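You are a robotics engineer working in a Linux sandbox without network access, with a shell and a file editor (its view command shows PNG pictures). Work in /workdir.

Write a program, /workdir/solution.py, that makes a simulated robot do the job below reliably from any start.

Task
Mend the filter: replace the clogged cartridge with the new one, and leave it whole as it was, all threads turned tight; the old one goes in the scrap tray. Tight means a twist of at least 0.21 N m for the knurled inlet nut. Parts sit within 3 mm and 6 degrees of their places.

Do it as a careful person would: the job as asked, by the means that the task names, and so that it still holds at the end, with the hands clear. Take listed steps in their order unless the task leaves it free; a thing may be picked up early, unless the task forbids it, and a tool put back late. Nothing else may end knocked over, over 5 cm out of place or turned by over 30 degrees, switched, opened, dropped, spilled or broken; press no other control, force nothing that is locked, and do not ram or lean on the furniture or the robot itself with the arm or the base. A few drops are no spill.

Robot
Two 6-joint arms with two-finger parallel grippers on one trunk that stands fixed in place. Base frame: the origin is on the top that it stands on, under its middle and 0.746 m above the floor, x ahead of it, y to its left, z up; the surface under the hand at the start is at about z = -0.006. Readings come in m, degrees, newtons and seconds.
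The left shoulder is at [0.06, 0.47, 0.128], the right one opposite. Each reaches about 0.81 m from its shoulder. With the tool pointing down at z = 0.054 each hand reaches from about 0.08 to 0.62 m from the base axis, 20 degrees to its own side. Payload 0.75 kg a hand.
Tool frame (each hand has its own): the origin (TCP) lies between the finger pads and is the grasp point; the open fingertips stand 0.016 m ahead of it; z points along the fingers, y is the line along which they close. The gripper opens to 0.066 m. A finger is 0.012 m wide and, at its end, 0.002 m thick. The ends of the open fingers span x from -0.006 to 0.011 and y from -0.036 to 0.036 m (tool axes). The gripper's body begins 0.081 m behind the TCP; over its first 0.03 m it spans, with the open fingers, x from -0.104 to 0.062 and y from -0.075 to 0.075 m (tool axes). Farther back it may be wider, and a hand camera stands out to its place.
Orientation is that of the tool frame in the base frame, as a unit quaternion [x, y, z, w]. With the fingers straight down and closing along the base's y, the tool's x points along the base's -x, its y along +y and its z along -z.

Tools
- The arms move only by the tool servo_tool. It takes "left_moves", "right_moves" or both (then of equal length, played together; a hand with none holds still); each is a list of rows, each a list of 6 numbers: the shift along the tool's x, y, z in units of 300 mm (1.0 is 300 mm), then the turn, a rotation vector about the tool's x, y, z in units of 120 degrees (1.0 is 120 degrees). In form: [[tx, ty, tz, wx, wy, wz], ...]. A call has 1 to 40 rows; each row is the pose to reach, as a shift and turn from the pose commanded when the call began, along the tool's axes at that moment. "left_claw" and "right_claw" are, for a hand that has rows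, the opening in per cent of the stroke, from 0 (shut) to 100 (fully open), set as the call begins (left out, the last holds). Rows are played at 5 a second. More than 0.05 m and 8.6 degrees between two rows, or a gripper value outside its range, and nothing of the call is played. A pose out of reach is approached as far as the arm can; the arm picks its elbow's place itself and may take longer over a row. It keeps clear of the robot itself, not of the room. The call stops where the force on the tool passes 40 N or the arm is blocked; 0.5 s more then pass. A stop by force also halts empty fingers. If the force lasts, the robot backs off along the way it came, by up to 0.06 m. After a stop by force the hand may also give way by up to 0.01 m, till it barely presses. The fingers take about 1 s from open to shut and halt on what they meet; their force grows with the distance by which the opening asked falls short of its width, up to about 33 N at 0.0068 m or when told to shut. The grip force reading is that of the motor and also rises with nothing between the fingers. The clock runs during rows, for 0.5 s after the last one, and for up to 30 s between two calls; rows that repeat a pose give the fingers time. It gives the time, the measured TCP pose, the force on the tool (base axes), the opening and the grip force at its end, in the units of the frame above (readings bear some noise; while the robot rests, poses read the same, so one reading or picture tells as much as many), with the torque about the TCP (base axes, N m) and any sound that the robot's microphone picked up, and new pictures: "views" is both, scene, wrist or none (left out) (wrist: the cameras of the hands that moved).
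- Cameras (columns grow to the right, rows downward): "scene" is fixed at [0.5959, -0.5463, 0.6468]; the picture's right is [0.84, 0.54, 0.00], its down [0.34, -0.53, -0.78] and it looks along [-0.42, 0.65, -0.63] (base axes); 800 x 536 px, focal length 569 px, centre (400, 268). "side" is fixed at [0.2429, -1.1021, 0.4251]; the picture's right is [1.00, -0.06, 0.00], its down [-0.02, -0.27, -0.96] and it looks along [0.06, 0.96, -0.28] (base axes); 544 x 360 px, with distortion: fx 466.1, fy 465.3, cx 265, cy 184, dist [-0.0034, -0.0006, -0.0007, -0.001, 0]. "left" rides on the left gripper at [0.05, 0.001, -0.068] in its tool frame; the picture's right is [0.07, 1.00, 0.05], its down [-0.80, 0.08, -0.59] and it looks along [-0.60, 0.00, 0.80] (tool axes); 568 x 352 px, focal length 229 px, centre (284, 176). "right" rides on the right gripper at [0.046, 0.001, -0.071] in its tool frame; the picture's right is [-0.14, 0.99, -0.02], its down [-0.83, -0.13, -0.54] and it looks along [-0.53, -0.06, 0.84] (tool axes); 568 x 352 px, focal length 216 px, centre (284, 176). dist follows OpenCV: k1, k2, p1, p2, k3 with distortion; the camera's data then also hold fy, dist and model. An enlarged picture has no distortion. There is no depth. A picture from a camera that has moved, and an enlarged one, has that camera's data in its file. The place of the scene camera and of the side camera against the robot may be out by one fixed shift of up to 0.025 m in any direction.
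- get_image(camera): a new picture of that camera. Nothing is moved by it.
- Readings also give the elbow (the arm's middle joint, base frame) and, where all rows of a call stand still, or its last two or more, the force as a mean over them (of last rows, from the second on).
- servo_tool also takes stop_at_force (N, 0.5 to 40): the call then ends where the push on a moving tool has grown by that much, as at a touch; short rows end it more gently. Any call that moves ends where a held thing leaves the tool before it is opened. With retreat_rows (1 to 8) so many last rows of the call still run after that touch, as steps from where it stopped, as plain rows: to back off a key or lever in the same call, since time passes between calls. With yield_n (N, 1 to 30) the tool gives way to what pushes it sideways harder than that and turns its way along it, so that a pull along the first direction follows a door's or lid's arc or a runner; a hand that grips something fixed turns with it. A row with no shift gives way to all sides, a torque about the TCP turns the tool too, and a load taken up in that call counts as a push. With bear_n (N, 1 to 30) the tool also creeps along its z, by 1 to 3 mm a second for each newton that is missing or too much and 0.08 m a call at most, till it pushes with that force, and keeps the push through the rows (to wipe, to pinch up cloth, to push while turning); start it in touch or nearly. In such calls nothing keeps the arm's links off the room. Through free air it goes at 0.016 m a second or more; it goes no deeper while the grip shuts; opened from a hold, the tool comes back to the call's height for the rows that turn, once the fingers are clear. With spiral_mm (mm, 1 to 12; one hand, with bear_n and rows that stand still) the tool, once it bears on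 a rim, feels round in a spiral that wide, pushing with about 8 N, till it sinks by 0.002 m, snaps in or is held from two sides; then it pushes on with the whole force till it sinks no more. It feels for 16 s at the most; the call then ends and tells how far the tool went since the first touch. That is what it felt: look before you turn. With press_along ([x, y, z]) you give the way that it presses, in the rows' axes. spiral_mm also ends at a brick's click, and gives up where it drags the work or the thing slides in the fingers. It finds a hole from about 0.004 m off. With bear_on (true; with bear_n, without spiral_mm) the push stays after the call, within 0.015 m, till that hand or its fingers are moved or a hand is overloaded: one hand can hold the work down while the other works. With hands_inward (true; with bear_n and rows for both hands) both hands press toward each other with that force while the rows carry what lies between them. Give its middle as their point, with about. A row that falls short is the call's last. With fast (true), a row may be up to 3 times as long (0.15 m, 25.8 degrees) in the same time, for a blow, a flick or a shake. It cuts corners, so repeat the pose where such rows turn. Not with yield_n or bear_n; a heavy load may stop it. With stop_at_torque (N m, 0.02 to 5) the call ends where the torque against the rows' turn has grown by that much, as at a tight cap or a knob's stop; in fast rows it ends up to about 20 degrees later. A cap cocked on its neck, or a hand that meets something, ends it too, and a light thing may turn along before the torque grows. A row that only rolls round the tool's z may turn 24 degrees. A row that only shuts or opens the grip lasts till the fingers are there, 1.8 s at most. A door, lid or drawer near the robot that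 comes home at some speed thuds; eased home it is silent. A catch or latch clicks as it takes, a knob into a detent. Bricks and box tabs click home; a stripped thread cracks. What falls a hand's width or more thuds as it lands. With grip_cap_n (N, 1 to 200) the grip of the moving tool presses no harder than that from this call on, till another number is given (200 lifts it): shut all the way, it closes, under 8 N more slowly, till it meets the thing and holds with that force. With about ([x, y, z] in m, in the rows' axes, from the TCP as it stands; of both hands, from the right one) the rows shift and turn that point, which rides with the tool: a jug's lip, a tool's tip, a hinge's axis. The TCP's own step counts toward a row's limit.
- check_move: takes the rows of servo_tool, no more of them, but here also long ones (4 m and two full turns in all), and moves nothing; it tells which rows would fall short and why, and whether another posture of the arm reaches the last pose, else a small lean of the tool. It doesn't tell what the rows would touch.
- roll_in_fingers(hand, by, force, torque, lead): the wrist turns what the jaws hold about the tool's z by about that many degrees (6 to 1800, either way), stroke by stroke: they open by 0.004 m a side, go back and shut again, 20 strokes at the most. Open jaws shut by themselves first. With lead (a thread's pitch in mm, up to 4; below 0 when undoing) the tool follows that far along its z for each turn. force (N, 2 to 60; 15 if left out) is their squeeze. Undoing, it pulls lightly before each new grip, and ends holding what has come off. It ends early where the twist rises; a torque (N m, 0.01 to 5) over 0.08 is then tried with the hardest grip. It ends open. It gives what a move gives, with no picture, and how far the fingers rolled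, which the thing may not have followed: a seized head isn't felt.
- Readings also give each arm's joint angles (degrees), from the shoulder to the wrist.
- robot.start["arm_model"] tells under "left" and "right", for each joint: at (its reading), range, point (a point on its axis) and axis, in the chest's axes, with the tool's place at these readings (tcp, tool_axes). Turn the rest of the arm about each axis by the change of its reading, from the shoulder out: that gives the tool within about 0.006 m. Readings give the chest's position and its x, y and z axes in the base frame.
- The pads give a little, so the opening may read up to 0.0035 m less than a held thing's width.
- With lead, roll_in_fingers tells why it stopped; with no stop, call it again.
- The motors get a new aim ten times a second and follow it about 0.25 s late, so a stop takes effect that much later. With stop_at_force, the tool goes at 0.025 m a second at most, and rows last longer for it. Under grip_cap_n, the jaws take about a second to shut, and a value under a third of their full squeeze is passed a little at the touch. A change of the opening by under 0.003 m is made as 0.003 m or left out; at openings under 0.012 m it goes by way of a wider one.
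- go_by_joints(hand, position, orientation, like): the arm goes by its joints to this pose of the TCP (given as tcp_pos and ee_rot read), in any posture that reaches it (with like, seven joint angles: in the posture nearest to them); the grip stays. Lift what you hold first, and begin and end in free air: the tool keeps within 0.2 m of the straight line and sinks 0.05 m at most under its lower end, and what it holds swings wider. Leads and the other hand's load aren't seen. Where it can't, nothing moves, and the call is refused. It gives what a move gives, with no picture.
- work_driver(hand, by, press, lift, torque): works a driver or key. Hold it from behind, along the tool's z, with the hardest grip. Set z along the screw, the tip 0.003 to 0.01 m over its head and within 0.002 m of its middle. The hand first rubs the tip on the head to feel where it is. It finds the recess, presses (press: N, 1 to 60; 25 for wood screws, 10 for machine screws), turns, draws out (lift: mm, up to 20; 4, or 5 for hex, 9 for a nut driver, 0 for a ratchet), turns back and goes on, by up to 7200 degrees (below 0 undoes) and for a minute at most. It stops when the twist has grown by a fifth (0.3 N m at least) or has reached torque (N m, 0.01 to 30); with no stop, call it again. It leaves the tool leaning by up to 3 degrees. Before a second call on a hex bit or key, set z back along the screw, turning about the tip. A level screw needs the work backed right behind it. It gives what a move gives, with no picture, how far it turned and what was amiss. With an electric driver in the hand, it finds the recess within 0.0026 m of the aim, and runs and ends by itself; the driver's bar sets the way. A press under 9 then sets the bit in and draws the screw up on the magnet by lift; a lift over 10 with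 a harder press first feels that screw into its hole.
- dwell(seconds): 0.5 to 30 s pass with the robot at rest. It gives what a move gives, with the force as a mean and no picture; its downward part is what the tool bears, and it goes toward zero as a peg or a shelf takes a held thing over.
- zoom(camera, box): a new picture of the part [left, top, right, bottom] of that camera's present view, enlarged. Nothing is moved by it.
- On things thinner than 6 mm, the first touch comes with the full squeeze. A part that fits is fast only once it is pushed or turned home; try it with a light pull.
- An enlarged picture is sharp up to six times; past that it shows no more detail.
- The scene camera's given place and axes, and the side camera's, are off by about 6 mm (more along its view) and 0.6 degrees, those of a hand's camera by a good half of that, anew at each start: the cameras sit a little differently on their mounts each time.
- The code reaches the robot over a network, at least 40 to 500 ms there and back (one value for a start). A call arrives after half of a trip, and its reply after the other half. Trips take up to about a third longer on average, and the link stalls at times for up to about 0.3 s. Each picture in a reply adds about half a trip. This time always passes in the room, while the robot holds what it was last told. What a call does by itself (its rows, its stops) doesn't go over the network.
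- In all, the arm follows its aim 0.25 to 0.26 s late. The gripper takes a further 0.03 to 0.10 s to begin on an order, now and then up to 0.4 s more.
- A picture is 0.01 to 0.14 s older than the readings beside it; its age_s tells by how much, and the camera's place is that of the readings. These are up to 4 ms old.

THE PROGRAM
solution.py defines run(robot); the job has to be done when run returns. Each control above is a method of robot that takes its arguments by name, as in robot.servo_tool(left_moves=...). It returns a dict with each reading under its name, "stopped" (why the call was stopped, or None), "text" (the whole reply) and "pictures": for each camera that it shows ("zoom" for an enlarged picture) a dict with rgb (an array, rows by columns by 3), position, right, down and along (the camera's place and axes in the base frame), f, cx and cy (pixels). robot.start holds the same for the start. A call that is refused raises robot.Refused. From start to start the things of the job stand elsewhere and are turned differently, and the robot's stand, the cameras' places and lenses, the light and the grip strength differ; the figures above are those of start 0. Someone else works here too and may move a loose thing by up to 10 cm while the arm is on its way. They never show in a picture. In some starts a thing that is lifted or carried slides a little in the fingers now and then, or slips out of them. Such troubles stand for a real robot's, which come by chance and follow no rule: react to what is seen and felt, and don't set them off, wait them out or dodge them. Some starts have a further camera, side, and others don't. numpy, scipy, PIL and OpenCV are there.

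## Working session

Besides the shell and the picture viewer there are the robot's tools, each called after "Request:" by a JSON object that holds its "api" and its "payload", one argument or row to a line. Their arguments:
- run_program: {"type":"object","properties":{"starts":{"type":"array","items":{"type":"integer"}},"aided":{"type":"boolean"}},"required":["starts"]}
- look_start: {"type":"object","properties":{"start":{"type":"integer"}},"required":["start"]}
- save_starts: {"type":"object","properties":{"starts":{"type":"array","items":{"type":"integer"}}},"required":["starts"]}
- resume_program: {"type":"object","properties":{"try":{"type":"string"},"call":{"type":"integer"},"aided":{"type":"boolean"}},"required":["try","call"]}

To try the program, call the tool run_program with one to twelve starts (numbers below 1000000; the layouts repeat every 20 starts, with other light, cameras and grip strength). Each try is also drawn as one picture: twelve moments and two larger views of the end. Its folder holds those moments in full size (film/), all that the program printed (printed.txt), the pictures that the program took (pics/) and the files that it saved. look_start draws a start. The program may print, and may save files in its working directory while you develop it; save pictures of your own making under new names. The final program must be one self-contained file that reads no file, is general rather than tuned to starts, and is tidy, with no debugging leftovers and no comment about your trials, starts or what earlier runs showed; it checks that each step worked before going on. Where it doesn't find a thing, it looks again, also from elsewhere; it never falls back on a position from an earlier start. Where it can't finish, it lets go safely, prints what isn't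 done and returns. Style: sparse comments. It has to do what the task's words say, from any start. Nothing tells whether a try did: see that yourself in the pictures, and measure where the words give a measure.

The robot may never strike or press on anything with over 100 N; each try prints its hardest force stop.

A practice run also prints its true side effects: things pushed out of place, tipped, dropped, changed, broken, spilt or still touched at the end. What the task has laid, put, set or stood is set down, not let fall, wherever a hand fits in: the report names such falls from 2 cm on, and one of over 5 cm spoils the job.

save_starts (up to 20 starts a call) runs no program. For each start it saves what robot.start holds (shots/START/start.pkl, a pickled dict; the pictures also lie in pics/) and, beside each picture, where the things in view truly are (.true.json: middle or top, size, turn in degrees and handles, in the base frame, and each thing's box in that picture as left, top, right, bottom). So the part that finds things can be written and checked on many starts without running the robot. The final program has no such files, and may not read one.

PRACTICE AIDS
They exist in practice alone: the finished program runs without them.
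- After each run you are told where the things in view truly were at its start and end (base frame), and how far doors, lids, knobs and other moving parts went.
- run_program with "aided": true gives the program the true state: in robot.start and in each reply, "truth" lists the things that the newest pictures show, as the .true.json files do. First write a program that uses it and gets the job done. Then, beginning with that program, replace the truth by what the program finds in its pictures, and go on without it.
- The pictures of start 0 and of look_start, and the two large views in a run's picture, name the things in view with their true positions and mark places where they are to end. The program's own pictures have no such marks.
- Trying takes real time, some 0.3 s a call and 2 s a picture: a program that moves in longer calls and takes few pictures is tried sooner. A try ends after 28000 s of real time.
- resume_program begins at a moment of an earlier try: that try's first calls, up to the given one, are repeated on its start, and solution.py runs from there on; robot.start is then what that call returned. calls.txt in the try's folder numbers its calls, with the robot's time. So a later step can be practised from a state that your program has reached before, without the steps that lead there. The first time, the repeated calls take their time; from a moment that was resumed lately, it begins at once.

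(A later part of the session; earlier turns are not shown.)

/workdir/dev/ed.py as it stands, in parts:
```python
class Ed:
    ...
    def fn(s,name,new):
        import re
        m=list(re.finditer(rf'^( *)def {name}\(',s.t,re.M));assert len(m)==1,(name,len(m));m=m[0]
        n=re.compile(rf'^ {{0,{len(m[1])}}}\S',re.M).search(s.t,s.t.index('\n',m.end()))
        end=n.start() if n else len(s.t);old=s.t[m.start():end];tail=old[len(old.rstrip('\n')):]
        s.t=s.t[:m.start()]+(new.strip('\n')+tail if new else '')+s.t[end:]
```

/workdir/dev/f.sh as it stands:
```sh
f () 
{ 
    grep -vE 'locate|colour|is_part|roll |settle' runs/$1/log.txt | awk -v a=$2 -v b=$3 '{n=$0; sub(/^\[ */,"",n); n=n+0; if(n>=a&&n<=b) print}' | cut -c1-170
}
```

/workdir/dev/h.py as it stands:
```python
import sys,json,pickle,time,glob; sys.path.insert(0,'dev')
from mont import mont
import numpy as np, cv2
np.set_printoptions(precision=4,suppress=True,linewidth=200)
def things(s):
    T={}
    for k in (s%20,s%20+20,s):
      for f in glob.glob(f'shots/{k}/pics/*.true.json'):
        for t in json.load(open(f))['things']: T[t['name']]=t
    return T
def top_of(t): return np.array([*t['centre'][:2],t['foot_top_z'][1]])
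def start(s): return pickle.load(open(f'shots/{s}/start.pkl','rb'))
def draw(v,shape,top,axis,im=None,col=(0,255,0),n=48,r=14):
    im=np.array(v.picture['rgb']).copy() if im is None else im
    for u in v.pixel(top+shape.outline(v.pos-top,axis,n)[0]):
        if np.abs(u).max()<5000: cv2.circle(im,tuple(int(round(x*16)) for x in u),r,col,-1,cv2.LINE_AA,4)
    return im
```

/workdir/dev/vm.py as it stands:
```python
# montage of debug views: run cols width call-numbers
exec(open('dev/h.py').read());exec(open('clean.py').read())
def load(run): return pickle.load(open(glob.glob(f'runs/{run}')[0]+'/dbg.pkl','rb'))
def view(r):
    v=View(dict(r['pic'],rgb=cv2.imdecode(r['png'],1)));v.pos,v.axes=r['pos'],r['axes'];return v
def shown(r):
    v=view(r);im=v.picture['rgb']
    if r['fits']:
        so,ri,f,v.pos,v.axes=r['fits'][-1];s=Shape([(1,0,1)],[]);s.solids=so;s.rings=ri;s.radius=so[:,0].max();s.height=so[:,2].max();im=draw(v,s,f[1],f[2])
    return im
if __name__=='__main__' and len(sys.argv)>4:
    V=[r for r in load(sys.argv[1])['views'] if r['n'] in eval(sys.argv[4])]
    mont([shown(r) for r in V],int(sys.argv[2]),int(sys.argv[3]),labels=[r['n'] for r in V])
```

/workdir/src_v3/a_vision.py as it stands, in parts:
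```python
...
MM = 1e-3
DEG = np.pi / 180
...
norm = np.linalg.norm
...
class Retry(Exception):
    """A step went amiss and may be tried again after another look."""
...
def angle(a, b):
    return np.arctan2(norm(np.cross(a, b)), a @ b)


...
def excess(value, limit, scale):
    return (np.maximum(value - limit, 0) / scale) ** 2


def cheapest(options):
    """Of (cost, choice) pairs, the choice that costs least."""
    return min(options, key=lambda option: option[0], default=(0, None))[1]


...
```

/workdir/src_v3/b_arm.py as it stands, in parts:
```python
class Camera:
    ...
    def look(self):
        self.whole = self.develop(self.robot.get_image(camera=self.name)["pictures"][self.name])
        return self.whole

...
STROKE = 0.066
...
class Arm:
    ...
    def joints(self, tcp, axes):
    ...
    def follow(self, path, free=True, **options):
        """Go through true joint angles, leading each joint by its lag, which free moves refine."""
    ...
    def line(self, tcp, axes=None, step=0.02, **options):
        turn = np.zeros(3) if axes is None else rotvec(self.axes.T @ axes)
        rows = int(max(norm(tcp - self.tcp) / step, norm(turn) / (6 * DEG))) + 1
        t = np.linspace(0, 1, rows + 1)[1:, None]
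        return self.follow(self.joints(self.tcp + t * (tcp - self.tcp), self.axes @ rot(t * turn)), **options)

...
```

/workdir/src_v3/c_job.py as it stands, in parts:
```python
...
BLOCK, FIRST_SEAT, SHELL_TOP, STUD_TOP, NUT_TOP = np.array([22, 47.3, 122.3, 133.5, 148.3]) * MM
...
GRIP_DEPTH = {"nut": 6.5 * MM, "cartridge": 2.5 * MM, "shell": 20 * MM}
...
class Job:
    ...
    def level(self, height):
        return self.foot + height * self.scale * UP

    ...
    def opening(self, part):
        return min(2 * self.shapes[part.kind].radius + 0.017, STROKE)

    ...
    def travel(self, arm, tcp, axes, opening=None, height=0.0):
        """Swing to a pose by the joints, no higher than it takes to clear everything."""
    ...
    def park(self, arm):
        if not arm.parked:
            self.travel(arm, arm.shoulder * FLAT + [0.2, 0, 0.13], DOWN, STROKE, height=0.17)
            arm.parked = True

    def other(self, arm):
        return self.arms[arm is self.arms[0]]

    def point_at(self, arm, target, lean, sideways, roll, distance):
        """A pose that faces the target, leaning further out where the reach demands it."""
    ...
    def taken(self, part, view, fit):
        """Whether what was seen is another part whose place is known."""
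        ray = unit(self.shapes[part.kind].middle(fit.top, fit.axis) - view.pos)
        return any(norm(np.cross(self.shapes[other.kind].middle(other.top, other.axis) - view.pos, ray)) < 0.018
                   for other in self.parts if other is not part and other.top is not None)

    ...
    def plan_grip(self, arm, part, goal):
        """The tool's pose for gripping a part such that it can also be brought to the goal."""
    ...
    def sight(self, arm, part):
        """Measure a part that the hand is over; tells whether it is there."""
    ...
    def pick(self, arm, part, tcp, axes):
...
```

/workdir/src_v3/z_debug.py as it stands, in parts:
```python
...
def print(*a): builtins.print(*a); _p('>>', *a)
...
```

View /workdir/runs/020_start46/film.png

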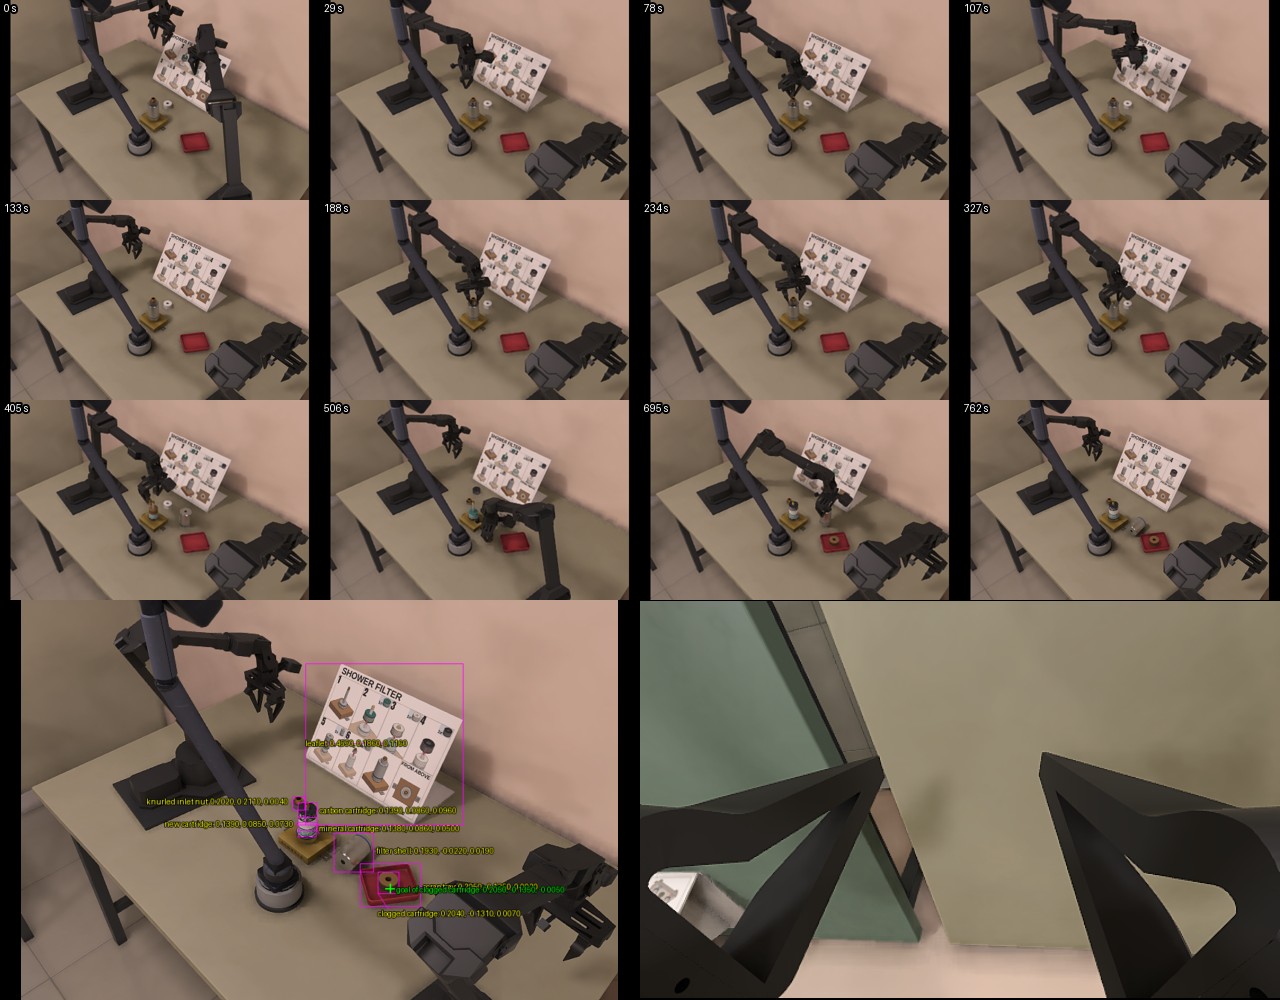

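View /workdir/runs/020_start43/film.png

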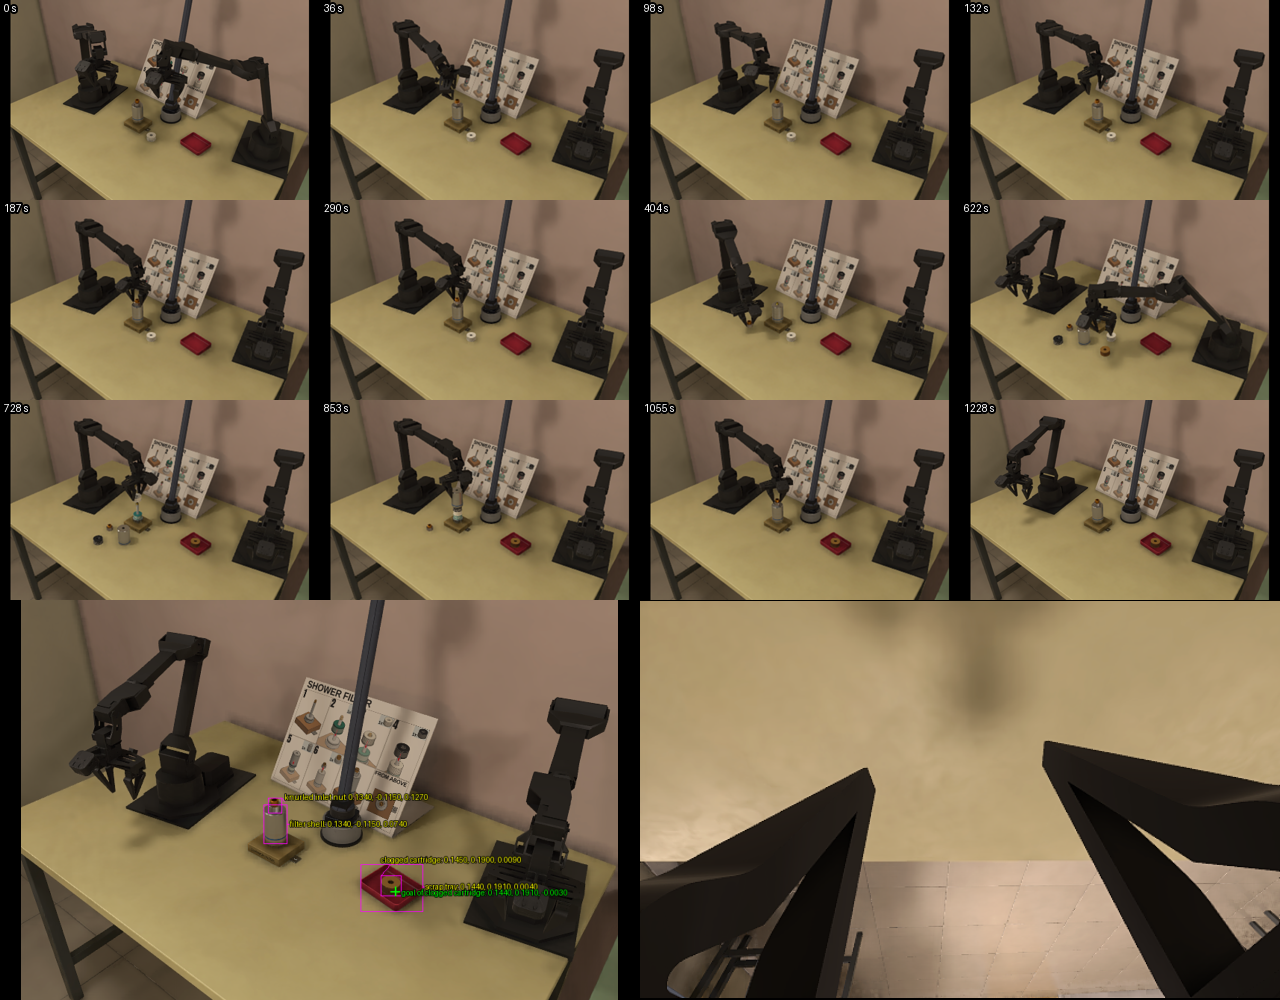

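```bash
cd /workdir; cat > /tmp/a.py <<'E'
exec(open('dev/vm.py').read().split("if __name__")[0])
D=load('020_start46')
for n,sd,a,r in D['calls']:
    if n in (354,356): print(n,len(a[sd+'_moves']),r['text'],'\n')
E
python3 /tmp/a.py; grep -h '  !' runs/020_*/log.txt | sed 's/.*  ! //; s/[0-9.]\+/N/g' | sort | uniq -c | sort -rn | head -20
```

```text
354 33 clock: 740.3
left_tcp_pos: [0.1213, -0.0389, 0.0718]
left_ee_rot: [-0.091, 0.951, 0.046, 0.291]
left_contact_force: [-1.1, -2.3, 1.7]
left_ft_torque: [0.09, 0.02, 0.08]
left_gripper_width: 0.0659
left_grip_force: 0.0
left_joint angles: [95.0, 42.8, 0.0, 60.9, -32.0, 89.3, 110.1]
left_elbow: [0.038, 0.2239, 0.308]
left hand out of reach, approached as far as the arm can: row 31 (row 31: the arm would meet the robot's body; short by 0.003 m and 3.0 degrees)
right_tcp_pos: [0.2618, -0.4724, 0.1346]
right_ee_rot: [-0.009, 1.0, -0.003, 0.014]
right_contact_force: [0.3, 1.0, 0.0]
right_ft_torque: [0.01, 0.02, -0.02]
right_gripper_width: 0.0659
right_grip_force: 0.0
right_joint angles: [-0.4, -28.6, 0.0, 135.2, -0.4, 71.8, -1.4]
right_elbow: [-0.031, -0.4691, 0.4199]
left joints allow a turn about the tool's z of: [100.0, -40.0]
chest position: [-0.0001, -0.0001, 0.1281]
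chest axes: [[1.0, 0.0, 0.0], [0.0, 1.0, 0.0], [0.0, 0.0, 1.0]] 

356 3 clock: 743.1
left_tcp_pos: [0.1183, -0.0389, 0.0769]
left_ee_rot: [-0.092, 0.951, 0.05, 0.292]
left_contact_force: [1.2, 10.4, 0.2]
left_ft_torque: [-0.1, 0.05, -0.11]
left_gripper_width: 0.0659
left_grip_force: 0.1
left_joint angles: [95.4, 43.0, 0.0, 59.6, -32.0, 90.8, 109.7]
left_elbow: [0.0368, 0.223, 0.3068]
left hand out of reach, approached as far as the arm can: row 1 (row 1: the arm would meet the robot's body; short by 0.012 m and 6.0 degrees)
right_tcp_pos: [0.2618, -0.4724, 0.1346]
right_ee_rot: [-0.009, 1.0, -0.003, 0.014]
right_contact_force: [0.6, 1.0, -0.1]
right_ft_torque: [-0.07, -0.01, 0.01]
right_gripper_width: 0.0659
right_grip_force: 0.1
right_joint angles: [-0.4, -28.6, 0.0, 135.2, -0.4, 71.8, -1.4]
right_elbow: [-0.031, -0.4691, 0.4199]
left joints allow a turn about the tool's z of: [0.0, -40.0]
chest position: [-0.0001, -0.0001, 0.1281]
chest axes: [[1.0, 0.0, 0.0], [0.0, 1.0, 0.0], [0.0, 0.0, 1.0]] 

     10 ['stopped in row N (left hand): the torque grew by the amount asked; the commanded pose is now the measured one']
      4 ['stopped in row N (left hand): the held thing left the tool; the commanded pose is now the measured one']
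      1 ['stopped in row N (right hand): the torque grew by the amount asked; the commanded pose is now the measured on']
      1 ['stopped in row N (right hand): the held thing left the tool; the commanded pose is now the measured one']
      1 ['heard: thud', 'stopped in row N (right hand): the held thing left the tool; the commanded pose is now the measured one']
      1 ['heard: thud', 'stopped in row N (left hand): the held thing left the tool; the commanded pose is now the measured one']
```

```bash
cd /workdir; . dev/f.sh; for s in 42 47 43; do echo == $s; grep -n '>>' runs/020_start$s/log.txt | cut -c1-80; done; f 020_start42 1 600 | awk '/slipped/{p=1} p' | head -90
```

```text
== 42
70:[142   313] >> the nut slipped out of the fingers
335:[578  1264] >> The filter is mended; the nut took 0.34 N m.
== 47
79:[154   283] >> the shell slipped out of the fingers
93:[171   309] >> the shell slipped out of the fingers
226:[361   602] >> the shell is not where it was
286:[499   915] >> The filter is mended; the nut took 0.33 N m.
== 43
72:[157   335] >> the nut slipped out of the fingers
112:[215   452] >> the shell slipped out of the fingers
300:[565  1218] >> The filter is mended; the nut took 0.39 N m.
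[142   313] >> the nut slipped out of the fingers
[142   313] STEP nut aside
[142   313]  RECOVER nut
[144   318]   CONFIRM nut [239.5  98.4  -7. ] 0.1
[147   321]     recognise left 0.33 m 0.92 [207.3 103.9  -0.6] axis [0. 0. 1.]
[148   321]     recognise left 0.55 m 0.85 [372.4  55.6   7.6] axis [ 0.7 -0.3  0.7]
[149   321]     recognise left 0.29 m 0.86 [145.4 140.2  10. ] axis [ 1.   0.1 -0.1]
[150   321]     recognise left 0.26 m 0.78 [214.7 162.3   9.1] axis [ 0.1  0.9 -0.3]
[151   321]     recognise left 0.38 m 0.66 [149.4 102.5   2.5] axis [ 1.   0.1 -0.1]
[152   321]     recognise left 0.38 m 0.93 [193.9 -34.    9.9] axis [-0.4 -0.7 -0.6]
[155   345]     recognise left 0.37 m 0.61 [193.9 149.1   6. ] axis [-0.4 -0.8 -0.4]
[156   345]     recognise left 0.28 m 0.99 [247.4 144.1  11. ] axis [-0.9 -0.1 -0.5]
[157   345]     recognise left 0.55 m 0.88 [378.7  61.2   3.8] axis [ 0.7 -0.3  0.6]
[158   345]     recognise left 0.25 m 0.99 [249.8 131.9   9.7] axis [-0.9 -0.1 -0.5]
[159   345]     recognise left 0.27 m 0.75 [202.2  95.2  -4.9] axis [-0.2  1.   0.1]
[160   345]     recognise left 0.27 m 0.68 [256.4 237.6   0.2] axis [-0.4 -0.5  0.8]
[160   345]    not confirmed TRUE []
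[160   345]   SEARCH nut
[163   371]    recognise scene 0.22 m 0.99 [265.  -46.3 -13. ] axis [-0.1 -0.   1. ]
[164   371]    recognise scene 0.18 m 0.32 [293.4 304.2 -54.7] axis [-0. -0.  1.]
[165   371]    recognise scene 0.25 m -0.31 [185.4 -50.2  25.8] axis [0. 0. 1.]
[166   371]    recognise scene 0.43 m -0.79 [457.3 -11.4 -28.6] axis [-0.1 -0.1  1. ]
[167   371]    recognise scene 0.55 m 0.93 [247.2 -66.1  31.6] axis [-1.   0.1  0. ]
[168   371]    recognise scene 0.33 m 0.64 [251.9 256.9  10.6] axis [ 0.8 -0.6 -0. ]
[169   371]    recognise scene 0.22 m 0.99 [259.3 -87.3 -18.7] axis [ 0.1 -1.  -0.2]
[170   371]    recognise scene 0.36 m 0.90 [274.1 -81.9 -26. ] axis [-0.1 -0.9 -0.4]
[170   371]    CONFIRM nut [260.5 -54.9  -7. ] 0.05
[173   398]      recognise left 0.61 m 0.87 [261.7 -45.    9.9] axis [-1.   0.2 -0. ]
[176   407]      recognise left 0.54 m 0.93 [262.7 -46.3   7. ] axis [-1.   0.2 -0. ]
[176   407]     confirmed [262.7 -46.3   7. ] [-1.   0.2 -0. ] TRUE []
[176   407]  spot [272.   44.   19.3] bare 59.18759 inland 0.076
[176   407]  plan left [268.5 -47.3  13.2] q [-77.6 -37.7  63.2  33.5  57.3  95.2] lean 30
[178   418]  sight nut True [250. -44.   8.] 
[185   430]  feel False left [-0.1  1.1 -0.1] F [-0.7, -1.1, 3.2]
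[188   434]  grip nut 0.24 [-35.5  -1.1   8.5] [-43.   0.] w 0.0311 top-foot [  50.9 -197.3   14.7] 
[190   438]  grip nut 0.57 [-35.9  -0.9   9.4] [-43.  -0.] w 0.0311 top-foot [  51.3 -196.9   33. ] 
[190   438]  SET_DOWN left [272.   44.   19.3]
[192   447]   grip nut 0.52 [-37.1  -2.   11.1] [-43.  -0.] w 0.0308 top-foot [  81.5 -111.3   47.8] 
[197   457]   feel True left [ 0.4 -2.2 13.6] F [-0.3, -0.9, 4.8]
[200   461]  sight nut False [272.4  40.5  23.9] 
[200   461] STEP nut aside
[200   461]  RECOVER nut
[202   466]   CONFIRM nut [270.5  40.   -7. ] 0.1
[205   472]     recognise left 0.72 m 0.96 [237.7  33.8   5.1] axis [-0.  0.  1.]
[208   486]     recognise left 0.75 m 0.98 [239.5  34.6   2.5] axis [-0. -0.  1.]
[208   486]    confirmed [239.5  34.6   2.5] [-0. -0.  1.] TRUE []
[208   486]  spot [272.   44.   19.3] bare 59.18759 inland 0.076
[208   486]  plan left [239.4  34.6   9.1] q [-68.  -47.1  75.6   1.   61.7  21.6] lean 1
[210   495]  sight nut True [237.8  33.6  16. ] 
[216   505]  feel False left [-1.5  0.7 -1.7] F [-1.1, 1.2, 1.9]
[220   510]  grip nut 0.66 [-0.3  0.  -6.5] [ 0.7 -0. ] w 0.0308 top-foot [  45.3 -124.5   43.2] 
[220   510]  SET_DOWN left [272.   44.   19.3]
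[222   514]   grip nut 0.63 [-0.4 -0.3 -6.6] [0.7 0. ] w 0.0308 top-foot [  80.2 -113.6   44.2] 
[227   523]   feel True left [-0.2 -2.6  8.8] F [-1.1, 2.9, 7.3]
[230   527]  sight nut True [271.9  41.7  16. ] 
[230   527] STEP shell aside
[230   527]  spot [272.  272.   74.8] bare 56.725594 inland 0.068
[230   527]  plan left [193.  157.3  96.6] q [-67.  -76.9 102.5   0.   64.4   3. ] lean 0
[232   532]  sight shell True [193.1 157.6 116.5] 
[243   550]  feel False left [0.1 1.1 0.3] F [0.3, -0.6, 2.0]
[246   558]  grip shell 0.52 [ -2.3  -0.1 -17.8] [-0.2  0. ] w 0.0536 top-foot [ -0.5  -3.  229.5] 
[246   558]  SET_DOWN left [272.  272.   74.8]
[248   563]   grip shell 0.48 [ -2.4  -0.1 -17.8] [-0.2  0. ] w 0.0536 top-foot [ 79.5 116.6 102.1] 
[256   576]   feel True left [ 1.3 -0.8 11.2] F [0.2, 1.0, 3.5]
[259   580]  sight shell True [271.6 272.8  74. ] 
[261   585] sight carbon cartridge True [192.9 157.7 110.5] 
[261   585] STEP carbon cartridge aside
[261   585]  spot [356.  440.   16.2] bare 87.875984 inland 0.09
[261   585]  plan left [193.  157.3 108. ] q [-67.  -77.8 101.2   0.   66.6   3. ] lean 0
[263   587]  sight carbon cartridge True [192.8 158.2 110.4] 
[270   599]  feel False left [0.3 0.4 0.4] F [-0.2, -0.4, 3.2]
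[273   604]  grip carbon cartridge 0.69 [ 0.2 -0.6 -1.7] [-0. -0.] w 0.042 top-foot [ -0.2   0.4 172.4] 
[273   604]  SET_DOWN left [356.  440.   16.2]
[275   610]   grip carbon cartridge 0.68 [-0.9 -0.5 -0.7] [-0. -0.] w 0.042 top-foot [163.8 288.7  42.1] 
[283   624]   feel True left [0.6 2.9 9.6] F [2.3, -0.2, 10.3]
[286   628]  sight carbon cartridge True [356.  443.4  14.9] 
[288   636] sight clogged cartridge True [193.4 158.2  87.6] 
[288   636] STEP clogged cartridge tray
[288   636]  spot [136.   36.   16.2] bare 59.937996 inland 0.212
[288   636]  plan left [193.  157.3  84.8] q [-67.  -75.9 103.7   0.   62.1   3. ] lean 0
[290   638]  sight clogged cartridge True [193.3 158.3  87.7] 
[297   650]  feel False left [ 0.3 -0.2 -0.5] F [0.1, -1.0, 3.4]
[300   657]  grip clogged cartridge 0.81 [ 0.2  0.  -2.7] [0.2 0. ] w 0.042 top-foot [  0.2   1.3 170.9] 
[300   657]  SET_DOWN left [136.   36.   16.2]
[302   662]   grip clogged cartridge 0.78 [ 0.5 -0.3 -2.4] [ 0.2 -0. ] w 0.042 top-foot [ -56.3 -118.3   37.3] 
[307   671]   feel True left [ 0.4 -2.1  8.9] F [1.3, -4.1, 9.8]
[310   676]  sight clogged cartridge True [136.3  33.3  13.8] 
[310   676] STEP clogged cartridge tray
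[311   684]  CALIBRATE right cartridge [136.3  33.3  13.8] [   0.    0. 1000.]
[328   720]   solve 8 [139.7  31.2  13.4] k 1.0041 [ 0.  -0.   0.  -0.6  0.7 -0.8] [-2.  -3.  -2.6] res [0.1 0.1 0.2 0.1 0.1 0.  0.1 0.1]
```

```bash
cd /workdir; cat > /tmp/e1.py <<'E'
import sys; sys.path.insert(0,'dev')
from ed import Ed
with Ed('b_arm.py') as e:
    e.fn('strain','''
    def strain(self, tcp, axes):
        """Zero for a pose well within reach and clear of the trunk; over about 10 for one that cannot be taken."""
        q, wrist = self.joints(tcp, axes) / DEG, self.wrist(tcp, axes)
        forearm = self.shoulder + np.multiply.outer(np.linspace(0.7, 1, 7), wrist)
        off_trunk = np.hypot(forearm[..., 0].clip(0), forearm[..., 1]).min(0)
        return (excess(norm(wrist, axis=-1), 0.578, 6 * MM) + excess(q[..., 2], 140, 3)
                + excess(abs(q[..., 3]), 80, 10) + excess(abs(q[..., 4] - 70), 45, 2)
                + excess(abs(q[..., 5]), 155, 4) + excess(-off_trunk, -0.06, 7 * MM))
''')
with Ed('c_job.py') as e:
    e.r("""        if arm.follow(cheapest(routes), claw=opening):
            reason = f"the {arm.side} arm was held up: {arm.reply['stopped'] or 'out of reach'}"
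            self.bumps += 1
            arm.line(arm.tcp - 0.05 * arm.axes[:, 2], step=5 * MM)
            raise (Retry if self.bumps < 5 else Failure)(reason)
""","""        if arm.follow(cheapest(routes), claw=opening):
            reason = f"the {arm.side} arm was held up: {arm.reply['stopped'] or 'out of reach'}"
            if arm.reply["stopped"]:
                self.bumps += 1
                arm.line(arm.tcp - 0.05 * arm.axes[:, 2], step=5 * MM)
            raise (Retry if self.bumps < 5 else Failure)(reason)

    def reaches(self, arm, pose, height):
        \"\"\"Take an empty hand to a pose to look from; tells whether it got there.\"\"\"
        try:
            self.park(self.other(arm))
            self.travel(arm, *pose, STROKE, height)
        except Retry as trouble:
            print(trouble)
            return False
        return True
""")
    e.r("""            self.park(self.other(arm))
            self.travel(arm, *self.point_at(arm, target, 0, 0, roll, 0.06)[:2], STROKE, height=0.22)
            yield arm.camera.look()
""","""            if self.reaches(arm, self.point_at(arm, target, 0, 0, roll, 0.06)[:2], 0.22):
                yield arm.camera.look()
""")
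    e.r("""            self.park(self.other(arm))
            self.travel(arm, *pose, STROKE, height=0 if seen else 0.2)
""","""            if not self.reaches(arm, pose, 0 if seen else 0.2):
                continue
""")
    e.r("""            if not pose:
                continue
            self.travel(arm, *pose, STROKE, height=0 if sightings else 0.24)
""","""            if not pose or not self.reaches(arm, pose, 0 if sightings else 0.24):
                continue
""")
    e.r("""                        self.park(self.other(self.main))
""","")
    e.r("def plan_grip(self, arm, part, goal):","def plan_grip(self, arm, part, goal, misses):")
    e.r("for closing in part.misses:","for closing in misses:")
    e.r("""        part.misses.append(axes[:, 1])
""","")
    e.r("""        for _ in range(3):
            tcp, axes = self.plan_grip(arm, part, goal)
            over = max(tcp[2] + GRIP_DEPTH[part.kind] + 0.042, self.level(STUD_TOP)[2] + 0.026 if part in self.stack else 0)
            back = axes[:, 2] * (over - tcp[2]) / axes[2, 2]
            self.travel(arm, tcp + back, axes, self.opening(part), height=0.17 * arm.parked)
            top, axis = part.top, part.axis
            if not self.sight(arm, part) and part not in self.stack:
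                part.lost = True
                raise Retry(f"the {part} is not where it was")
            if part in self.stack and norm(part.top - top) < 4 * MM:
                part.top, part.axis = top, axis
            if norm(part.top - top) < 8 * MM and angle(part.axis, axis) < 6 * DEG:
                break
        else:
            raise Retry(f"the looks at the {part} do not agree")
        self.pick(arm, part, tcp + part.top - top, axes)

""","""        self.pick(arm, part, *self.approach(arm, part, goal))
""")
    e.r("""    def close_on(self, arm, part):""",'''    def approach(self, arm, part, goal):
        """Bring the open hand over a part and look again; gives the pose for the grip."""
        misses = part.misses
        for _ in range(3):
            tcp, axes = self.plan_grip(arm, part, goal, misses)
            part.misses = misses + [axes[:, 1]]
            over = GRIP_DEPTH[part.kind] + 0.042
            if part in self.stack:
                over = max(over, self.level(STUD_TOP)[2] + 0.026 - tcp[2])
            self.travel(arm, tcp + over * axes[:, 2] / axes[2, 2], axes, self.opening(part), 0.17 * arm.parked)
            top, axis = part.top, part.axis
            if not self.sight(arm, part) and part not in self.stack:
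                part.lost = True
                raise Retry(f"the {part} is not where it was")
            if part in self.stack and norm(part.top - top) < 4 * MM:
                part.top, part.axis = top, axis
            if norm(part.top - top) < 8 * MM and angle(part.axis, axis) < 6 * DEG:
                return tcp + part.top - top, axes
        raise Retry(f"the looks at the {part} do not agree")

    def close_on(self, arm, part):''')
E
python3 /tmp/e1.py && sh build.sh; grep -n "def step" -A32 src/c_job.py
```

```text
818:    def step(self, part, where):
819-        """One carry toward the goal, by way of the table where one arm can't do it; tells if it is done."""
820-        for arm in self.arms:
821-            if arm.held:
822-                self.set_down(arm, self.free_spot(part, [arm]))
823-        if part.lost:
824-            self.recover(part)
825-        last = self.arm_for(self.tray, self.main) if where == "tray" else self.main
826-        arm = self.main if part in self.stack else self.arm_for(part.top, last)
827-        self.park(self.other(arm))
828-        if not arm.calibrated:
829-            self.calibrate_on(arm, part)
830-        if arm is not last or where == "aside":
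831-            goal = self.free_spot(part, {arm, last})
832-        else:
833-            goal = self.seat(part) if where == "filter" else self.tray + self.shapes[part.kind].height * UP
834-
835-        self.pick(arm, part, *self.approach(arm, part, goal))
836-        if arm is not last or where == "aside":
837-            self.set_down(arm, goal)
838-        elif where == "tray":
839-            self.bin(arm)
840-        elif not self.askew(part):
841-            self.thread_on(arm)
842-        if arm.held or arm.parked:
843-            return False
844-        part.lost = not self.sight(arm, part) and part not in self.stack
845-        return not part.lost and self.arrived(part, where)
846-
847-    def arrived(self, part, where):
848-        shape = self.shapes[part.kind]
849-        if where == "filter":
850-            return (part in self.stack and abs(part.top[2] - self.seat(part)[2]) < 3 * MM
```

Request:
{"api": "run_program", "payload": {
  "starts": [46,52,53,54,55,56,57,58,59,60,61,62]
}}

```text
start 46: the program ran to its end; ended at 1193 s after 537 calls; force stops 0; side effects: none; picture: runs/021_start46/film.png
truly, at the start (base frame, m): new cartridge middle [0.262, 0.133, 0.003], turned -5.0 degrees; filter shell middle [0.139, 0.086, 0.073], turned -83.0 degrees; knurled inlet nut middle [0.139, 0.086, 0.128], turned -95.0 degrees; scrap top [0.204, -0.135, -0.005], turned -28.0 degrees; leaflet middle [0.455, 0.186, 0.116], turned -82.0 degrees; scrap tray middle [0.204, -0.135, 0.002], turned -28.0 degrees
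truly, at the end (base frame, m): new cartridge middle [0.14, 0.086, 0.073], turned -65.0 degrees; filter shell middle [0.139, 0.087, 0.073], turned -93.0 degrees; knurled inlet nut middle [0.139, 0.086, 0.127], turned -141.0 degrees; clogged cartridge middle [0.201, -0.133, 0.007], turned 161.0 degrees; scrap top [0.202, -0.136, -0.005], turned -29.0 degrees; leaflet middle [0.457, 0.189, 0.116], turned -82.0 degrees; scrap tray middle [0.202, -0.136, 0.002], turned -29.0 degrees
the shell slipped out of the fingers
The filter is mended; the nut took 0.36 N m.

start 52: the program ran to its end; ended at 844 s after 455 calls; force stops 0; side effects: none; picture: runs/021_start52/film.png
truly, at the start (base frame, m): new cartridge middle [0.08, -0.072, 0.004], turned -124.0 degrees; filter shell middle [0.269, -0.002, 0.073], turned -95.0 degrees; knurled inlet nut middle [0.269, -0.002, 0.127], turned 104.0 degrees; scrap top [0.317, -0.288, -0.004], turned -86.0 degrees; scrap tray middle [0.317, -0.288, 0.003], turned -86.0 degrees; leaflet middle [0.539, 0.005, 0.133], turned -107.0 degrees
truly, at the end (base frame, m): new cartridge middle [0.269, -0.002, 0.073], turned -145.0 degrees; filter shell middle [0.269, -0.002, 0.073], turned -131.0 degrees; knurled inlet nut middle [0.269, -0.002, 0.126], turned -98.0 degrees; clogged cartridge middle [0.318, -0.283, 0.007], turned -146.0 degrees; scrap top [0.317, -0.288, -0.004], turned -86.0 degrees; scrap tray middle [0.317, -0.288, 0.003], turned -86.0 degrees
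The filter is mended; the nut took 0.31 N m.

start 53: the program ran to its end; ended at 991 s after 512 calls; force stops 0; side effects: none; picture: runs/021_start53/film.png
truly, at the start (base frame, m): new cartridge middle [0.325, 0.113, 0.006], turned -28.0 degrees; filter shell middle [0.237, 0.172, 0.078], turned -76.0 degrees; knurled inlet nut middle [0.237, 0.172, 0.132], turned -76.0 degrees; scrap top [0.383, -0.106, -0.002], turned -75.0 degrees; leaflet middle [0.502, 0.212, 0.117], turned -91.0 degrees
truly, at the end (base frame, m): new cartridge middle [0.237, 0.171, 0.078], turned -39.0 degrees; filter shell middle [0.237, 0.172, 0.078], turned -34.0 degrees; knurled inlet nut middle [0.237, 0.172, 0.132], turned -69.0 degrees; clogged cartridge middle [0.384, -0.103, 0.01], turned -107.0 degrees; scrap top [0.383, -0.106, -0.002], turned -75.0 degrees; leaflet middle [0.502, 0.212, 0.117], turned -91.0 degrees; scrap tray middle [0.383, -0.106, 0.005], turned -75.0 degrees
the carbon cartridge slipped out of the fingers
The filter is mended; the nut took 0.32 N m.

start 54: the program ran to its end; ended at 947 s after 500 calls; force stops 0; side effects: none; picture: runs/021_start54/film.png
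truly, at the start (base frame, m): new cartridge middle [0.211, -0.107, 0.01], turned 78.0 degrees; filter shell middle [0.217, 0.094, 0.078], turned -99.0 degrees; knurled inlet nut middle [0.217, 0.094, 0.132], turned -62.0 degrees; scrap top [0.228, -0.233, 0.002], turned -111.0 degrees; leaflet middle [0.48, 0.014, 0.133], turned -112.0 degrees; scrap tray middle [0.228, -0.233, 0.009], turned -111.0 degrees
truly, at the end (base frame, m): new cartridge middle [0.217, 0.093, 0.078], turned 89.0 degrees; filter shell middle [0.217, 0.093, 0.078], turned -129.0 degrees; knurled inlet nut middle [0.217, 0.094, 0.131], turned -119.0 degrees; clogged cartridge middle [0.229, -0.228, 0.014], turned -109.0 degrees; scrap top [0.228, -0.233, 0.002], turned -111.0 degrees; scrap tray middle [0.228, -0.233, 0.009], turned -111.0 degrees
the right camera did not make out the cartridge
The filter is mended; the nut took 0.35 N m.

start 55: the program ran to its end; ended at 935 s after 563 calls; force stops 0; side effects: none; picture: runs/021_start55/film.png
truly, at the start (base frame, m): new cartridge middle [0.222, -0.014, 0.01], turned -44.0 degrees; filter shell middle [0.34, 0.011, 0.081], turned -98.0 degrees; knurled inlet nut middle [0.34, 0.011, 0.135], turned -98.0 degrees; scrap top [0.327, -0.22, 0.003], turned -46.0 degrees; scrap tray middle [0.327, -0.22, 0.009], turned -46.0 degrees; leaflet middle [0.628, -0.121, 0.123], turned -80.0 degrees
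truly, at the end (base frame, m): new cartridge middle [0.34, 0.011, 0.081], turned -35.0 degrees; filter shell middle [0.341, 0.011, 0.081], turned -159.0 degrees; knurled inlet nut middle [0.34, 0.011, 0.135], turned -47.0 degrees; clogged cartridge middle [0.327, -0.216, 0.014], turned -126.0 degrees; scrap top [0.327, -0.22, 0.003], turned -46.0 degrees; scrap tray middle [0.327, -0.22, 0.009], turned -46.0 degrees
the carbon cartridge is not where it was
the nut caught on its way down
The filter is mended; the nut took 0.35 N m.

start 56: the program ran to its end; ended at 791 s after 389 calls; force stops 0; side effects: none; picture: runs/021_start56/film.png
truly, at the start (base frame, m): new cartridge middle [0.342, 0.025, 0.011], turned 155.0 degrees; filter shell middle [0.243, 0.009, 0.08], turned -97.0 degrees; knurled inlet nut middle [0.243, 0.009, 0.134], turned 97.0 degrees; scrap top [0.134, -0.119, 0.003], turned -54.0 degrees; leaflet middle [0.51, -0.025, 0.124], turned -90.0 degrees; scrap tray middle [0.134, -0.119, 0.01], turned -54.0 degrees
truly, at the end (base frame, m): new cartridge middle [0.243, 0.008, 0.08], turned -68.0 degrees; filter shell middle [0.243, 0.008, 0.08], turned -75.0 degrees; knurled inlet nut middle [0.243, 0.009, 0.133], turned -178.0 degrees; clogged cartridge middle [0.139, -0.121, 0.015], turned -106.0 degrees; scrap top [0.138, -0.118, 0.003], turned -54.0 degrees; scrap tray middle [0.138, -0.118, 0.01], turned -54.0 degrees
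the fingers found no room beside the new cartridge
The filter is mended; the nut took 0.31 N m.

start 57: the program ran to its end; ended at 1121 s after 495 calls; force stops 0; side effects: none; picture: runs/021_start57/film.png
truly, at the start (base frame, m): new cartridge middle [0.132, -0.121, 0.012], turned -148.0 degrees; filter shell middle [0.14, 0.081, 0.083], turned -92.0 degrees; knurled inlet nut middle [0.14, 0.081, 0.137], turned -92.0 degrees; scrap top [0.239, -0.058, 0.004], turned 99.0 degrees; leaflet middle [0.474, 0.12, 0.13], turned -94.0 degrees; scrap tray middle [0.239, -0.058, 0.011], turned 99.0 degrees
truly, at the end (base frame, m): mineral cartridge middle [0.14, 0.081, 0.059], turned -92.0 degrees; new cartridge middle [0.14, 0.08, 0.083], turned -109.0 degrees; filter shell middle [0.14, 0.08, 0.083], turned -93.0 degrees; knurled inlet nut middle [0.14, 0.081, 0.137], turned -129.0 degrees; clogged cartridge middle [0.243, -0.062, 0.016], turned -85.0 degrees; scrap top [0.239, -0.058, 0.004], turned 99.0 degrees; leaflet middle [0.474, 0.12, 0.13], turned -94.0 degrees; scrap tray middle [0.239, -0.058, 0.011], turned 99.0 degrees
The filter is mended; the nut took 0.41 N m.

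start 58: the program ran to its end; ended at 782 s after 468 calls; force stops 0; side effects: none; picture: runs/021_start58/film.png
truly, at the start (base frame, m): new cartridge middle [0.352, 0.053, 0.011], turned -94.0 degrees; filter shell middle [0.264, 0.105, 0.082], turned -81.0 degrees; knurled inlet nut middle [0.264, 0.105, 0.136], turned 159.0 degrees; scrap top [0.264, -0.116, 0.003], turned -54.0 degrees; scrap tray middle [0.264, -0.116, 0.01], turned -54.0 degrees; leaflet middle [0.522, 0.25, 0.122], turned -75.0 degrees
truly, at the end (base frame, m): new cartridge middle [0.263, 0.106, 0.082], turned -126.0 degrees; filter shell middle [0.263, 0.105, 0.082], turned -67.0 degrees; knurled inlet nut middle [0.264, 0.105, 0.135], turned -119.0 degrees; clogged cartridge middle [0.259, -0.111, 0.015], turned -119.0 degrees; scrap top [0.259, -0.115, 0.003], turned -53.0 degrees; leaflet middle [0.522, 0.25, 0.122], turned -75.0 degrees; scrap tray middle [0.259, -0.115, 0.01], turned -53.0 degrees
The filter is mended; the nut took 0.32 N m.

start 59: the program ran to its end; ended at 1076 s after 502 calls; force stops 0; side effects: none; picture: runs/021_start59/film.png
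truly, at the start (base frame, m): new cartridge middle [0.09, 0.087, 0.006], turned 93.0 degrees; filter shell middle [0.218, 0.053, 0.074], turned -84.0 degrees; knurled inlet nut middle [0.218, 0.053, 0.129], turned 168.0 degrees; scrap top [0.205, -0.195, -0.002], turned 98.0 degrees; scrap tray middle [0.205, -0.195, 0.005], turned 98.0 degrees; leaflet middle [0.484, 0.085, 0.131], turned -79.0 degrees
truly, at the end (base frame, m): new cartridge middle [0.219, 0.053, 0.074], turned 12.0 degrees; filter shell middle [0.219, 0.053, 0.074], turned -74.0 degrees; knurled inlet nut middle [0.218, 0.053, 0.126], turned -14.0 degrees; clogged cartridge middle [0.206, -0.193, 0.009], turned -94.0 degrees; scrap top [0.206, -0.194, -0.002], turned 98.0 degrees; scrap tray middle [0.206, -0.194, 0.005], turned 98.0 degrees; leaflet middle [0.484, 0.085, 0.131], turned -79.0 degrees
The filter is mended; the nut took 0.33 N m.

start 60: the program ran to its end; ended at 768 s after 439 calls; force stops 0; side effects: none; picture: runs/021_start60/film.png
truly, at the start (base frame, m): new cartridge middle [0.271, 0.016, 0.005], turned 84.0 degrees; filter shell middle [0.294, 0.15, 0.073], turned -82.0 degrees; knurled inlet nut middle [0.294, 0.15, 0.126], turned 91.0 degrees; scrap top [0.4, -0.15, -0.003], turned -86.0 degrees; leaflet middle [0.517, 0.198, 0.135], turned -71.0 degrees; scrap tray middle [0.4, -0.15, 0.004], turned -86.0 degrees
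truly, at the end (base frame, m): new cartridge middle [0.295, 0.15, 0.073], turned 92.0 degrees; filter shell middle [0.295, 0.15, 0.073], turned -66.0 degrees; knurled inlet nut middle [0.294, 0.15, 0.125], turned -42.0 degrees; clogged cartridge middle [0.393, -0.147, 0.009], turned -145.0 degrees; scrap top [0.396, -0.145, -0.003], turned -86.0 degrees; leaflet middle [0.517, 0.198, 0.135], turned -71.0 degrees; scrap tray middle [0.396, -0.145, 0.004], turned -86.0 degrees
The filter is mended; the nut took 0.35 N m.

start 61: the program ran to its end; ended at 985 s after 451 calls; force stops 0; side effects: none; picture: runs/021_start61/film.png
truly, at the start (base frame, m): new cartridge middle [0.101, -0.025, 0.006], turned 69.0 degrees; filter shell middle [0.254, 0.14, 0.075], turned -93.0 degrees; knurled inlet nut middle [0.254, 0.14, 0.131], turned -173.0 degrees; scrap top [0.272, -0.014, -0.002], turned -77.0 degrees; leaflet middle [0.499, 0.146, 0.125], turned -80.0 degrees; scrap tray middle [0.272, -0.014, 0.005], turned -77.0 degrees
truly, at the end (base frame, m): new cartridge middle [0.255, 0.139, 0.075], turned -21.0 degrees; carbon cartridge middle [0.255, 0.139, 0.098], turned -124.0 degrees; filter shell middle [0.255, 0.14, 0.075], turned -124.0 degrees; knurled inlet nut middle [0.254, 0.14, 0.128], turned -73.0 degrees; clogged cartridge middle [0.275, -0.017, 0.01], turned -103.0 degrees; scrap top [0.272, -0.014, -0.002], turned -77.0 degrees; leaflet middle [0.499, 0.146, 0.125], turned -80.0 degrees
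The filter is mended; the nut took 0.32 N m.

start 62: the program ran to its end; ended at 866 s after 498 calls; force stops 0; side effects: none; picture: runs/021_start62/film.png
truly, at the start (base frame, m): new cartridge middle [0.206, -0.029, 0.005], turned -155.0 degrees; filter shell middle [0.198, 0.158, 0.077], turned -82.0 degrees; knurled inlet nut middle [0.198, 0.158, 0.131], turned -82.0 degrees; scrap top [0.285, -0.142, -0.003], turned -87.0 degrees; leaflet middle [0.458, 0.111, 0.127], turned -88.0 degrees; scrap tray middle [0.285, -0.142, 0.003], turned -87.0 degrees
truly, at the end (base frame, m): new cartridge middle [0.198, 0.157, 0.077], turned 130.0 degrees; filter shell middle [0.198, 0.157, 0.077], turned -73.0 degrees; knurled inlet nut middle [0.198, 0.158, 0.131], turned -114.0 degrees; clogged cartridge middle [0.287, -0.137, 0.009], turned -84.0 degrees; scrap top [0.285, -0.142, -0.003], turned -87.0 degrees; scrap tray middle [0.285, -0.142, 0.003], turned -87.0 degrees; leaflet middle [0.458, 0.111, 0.127], turned -88.0 degrees
the new cartridge is not where it was
The filter is mended; the nut took 0.32 N m.
```

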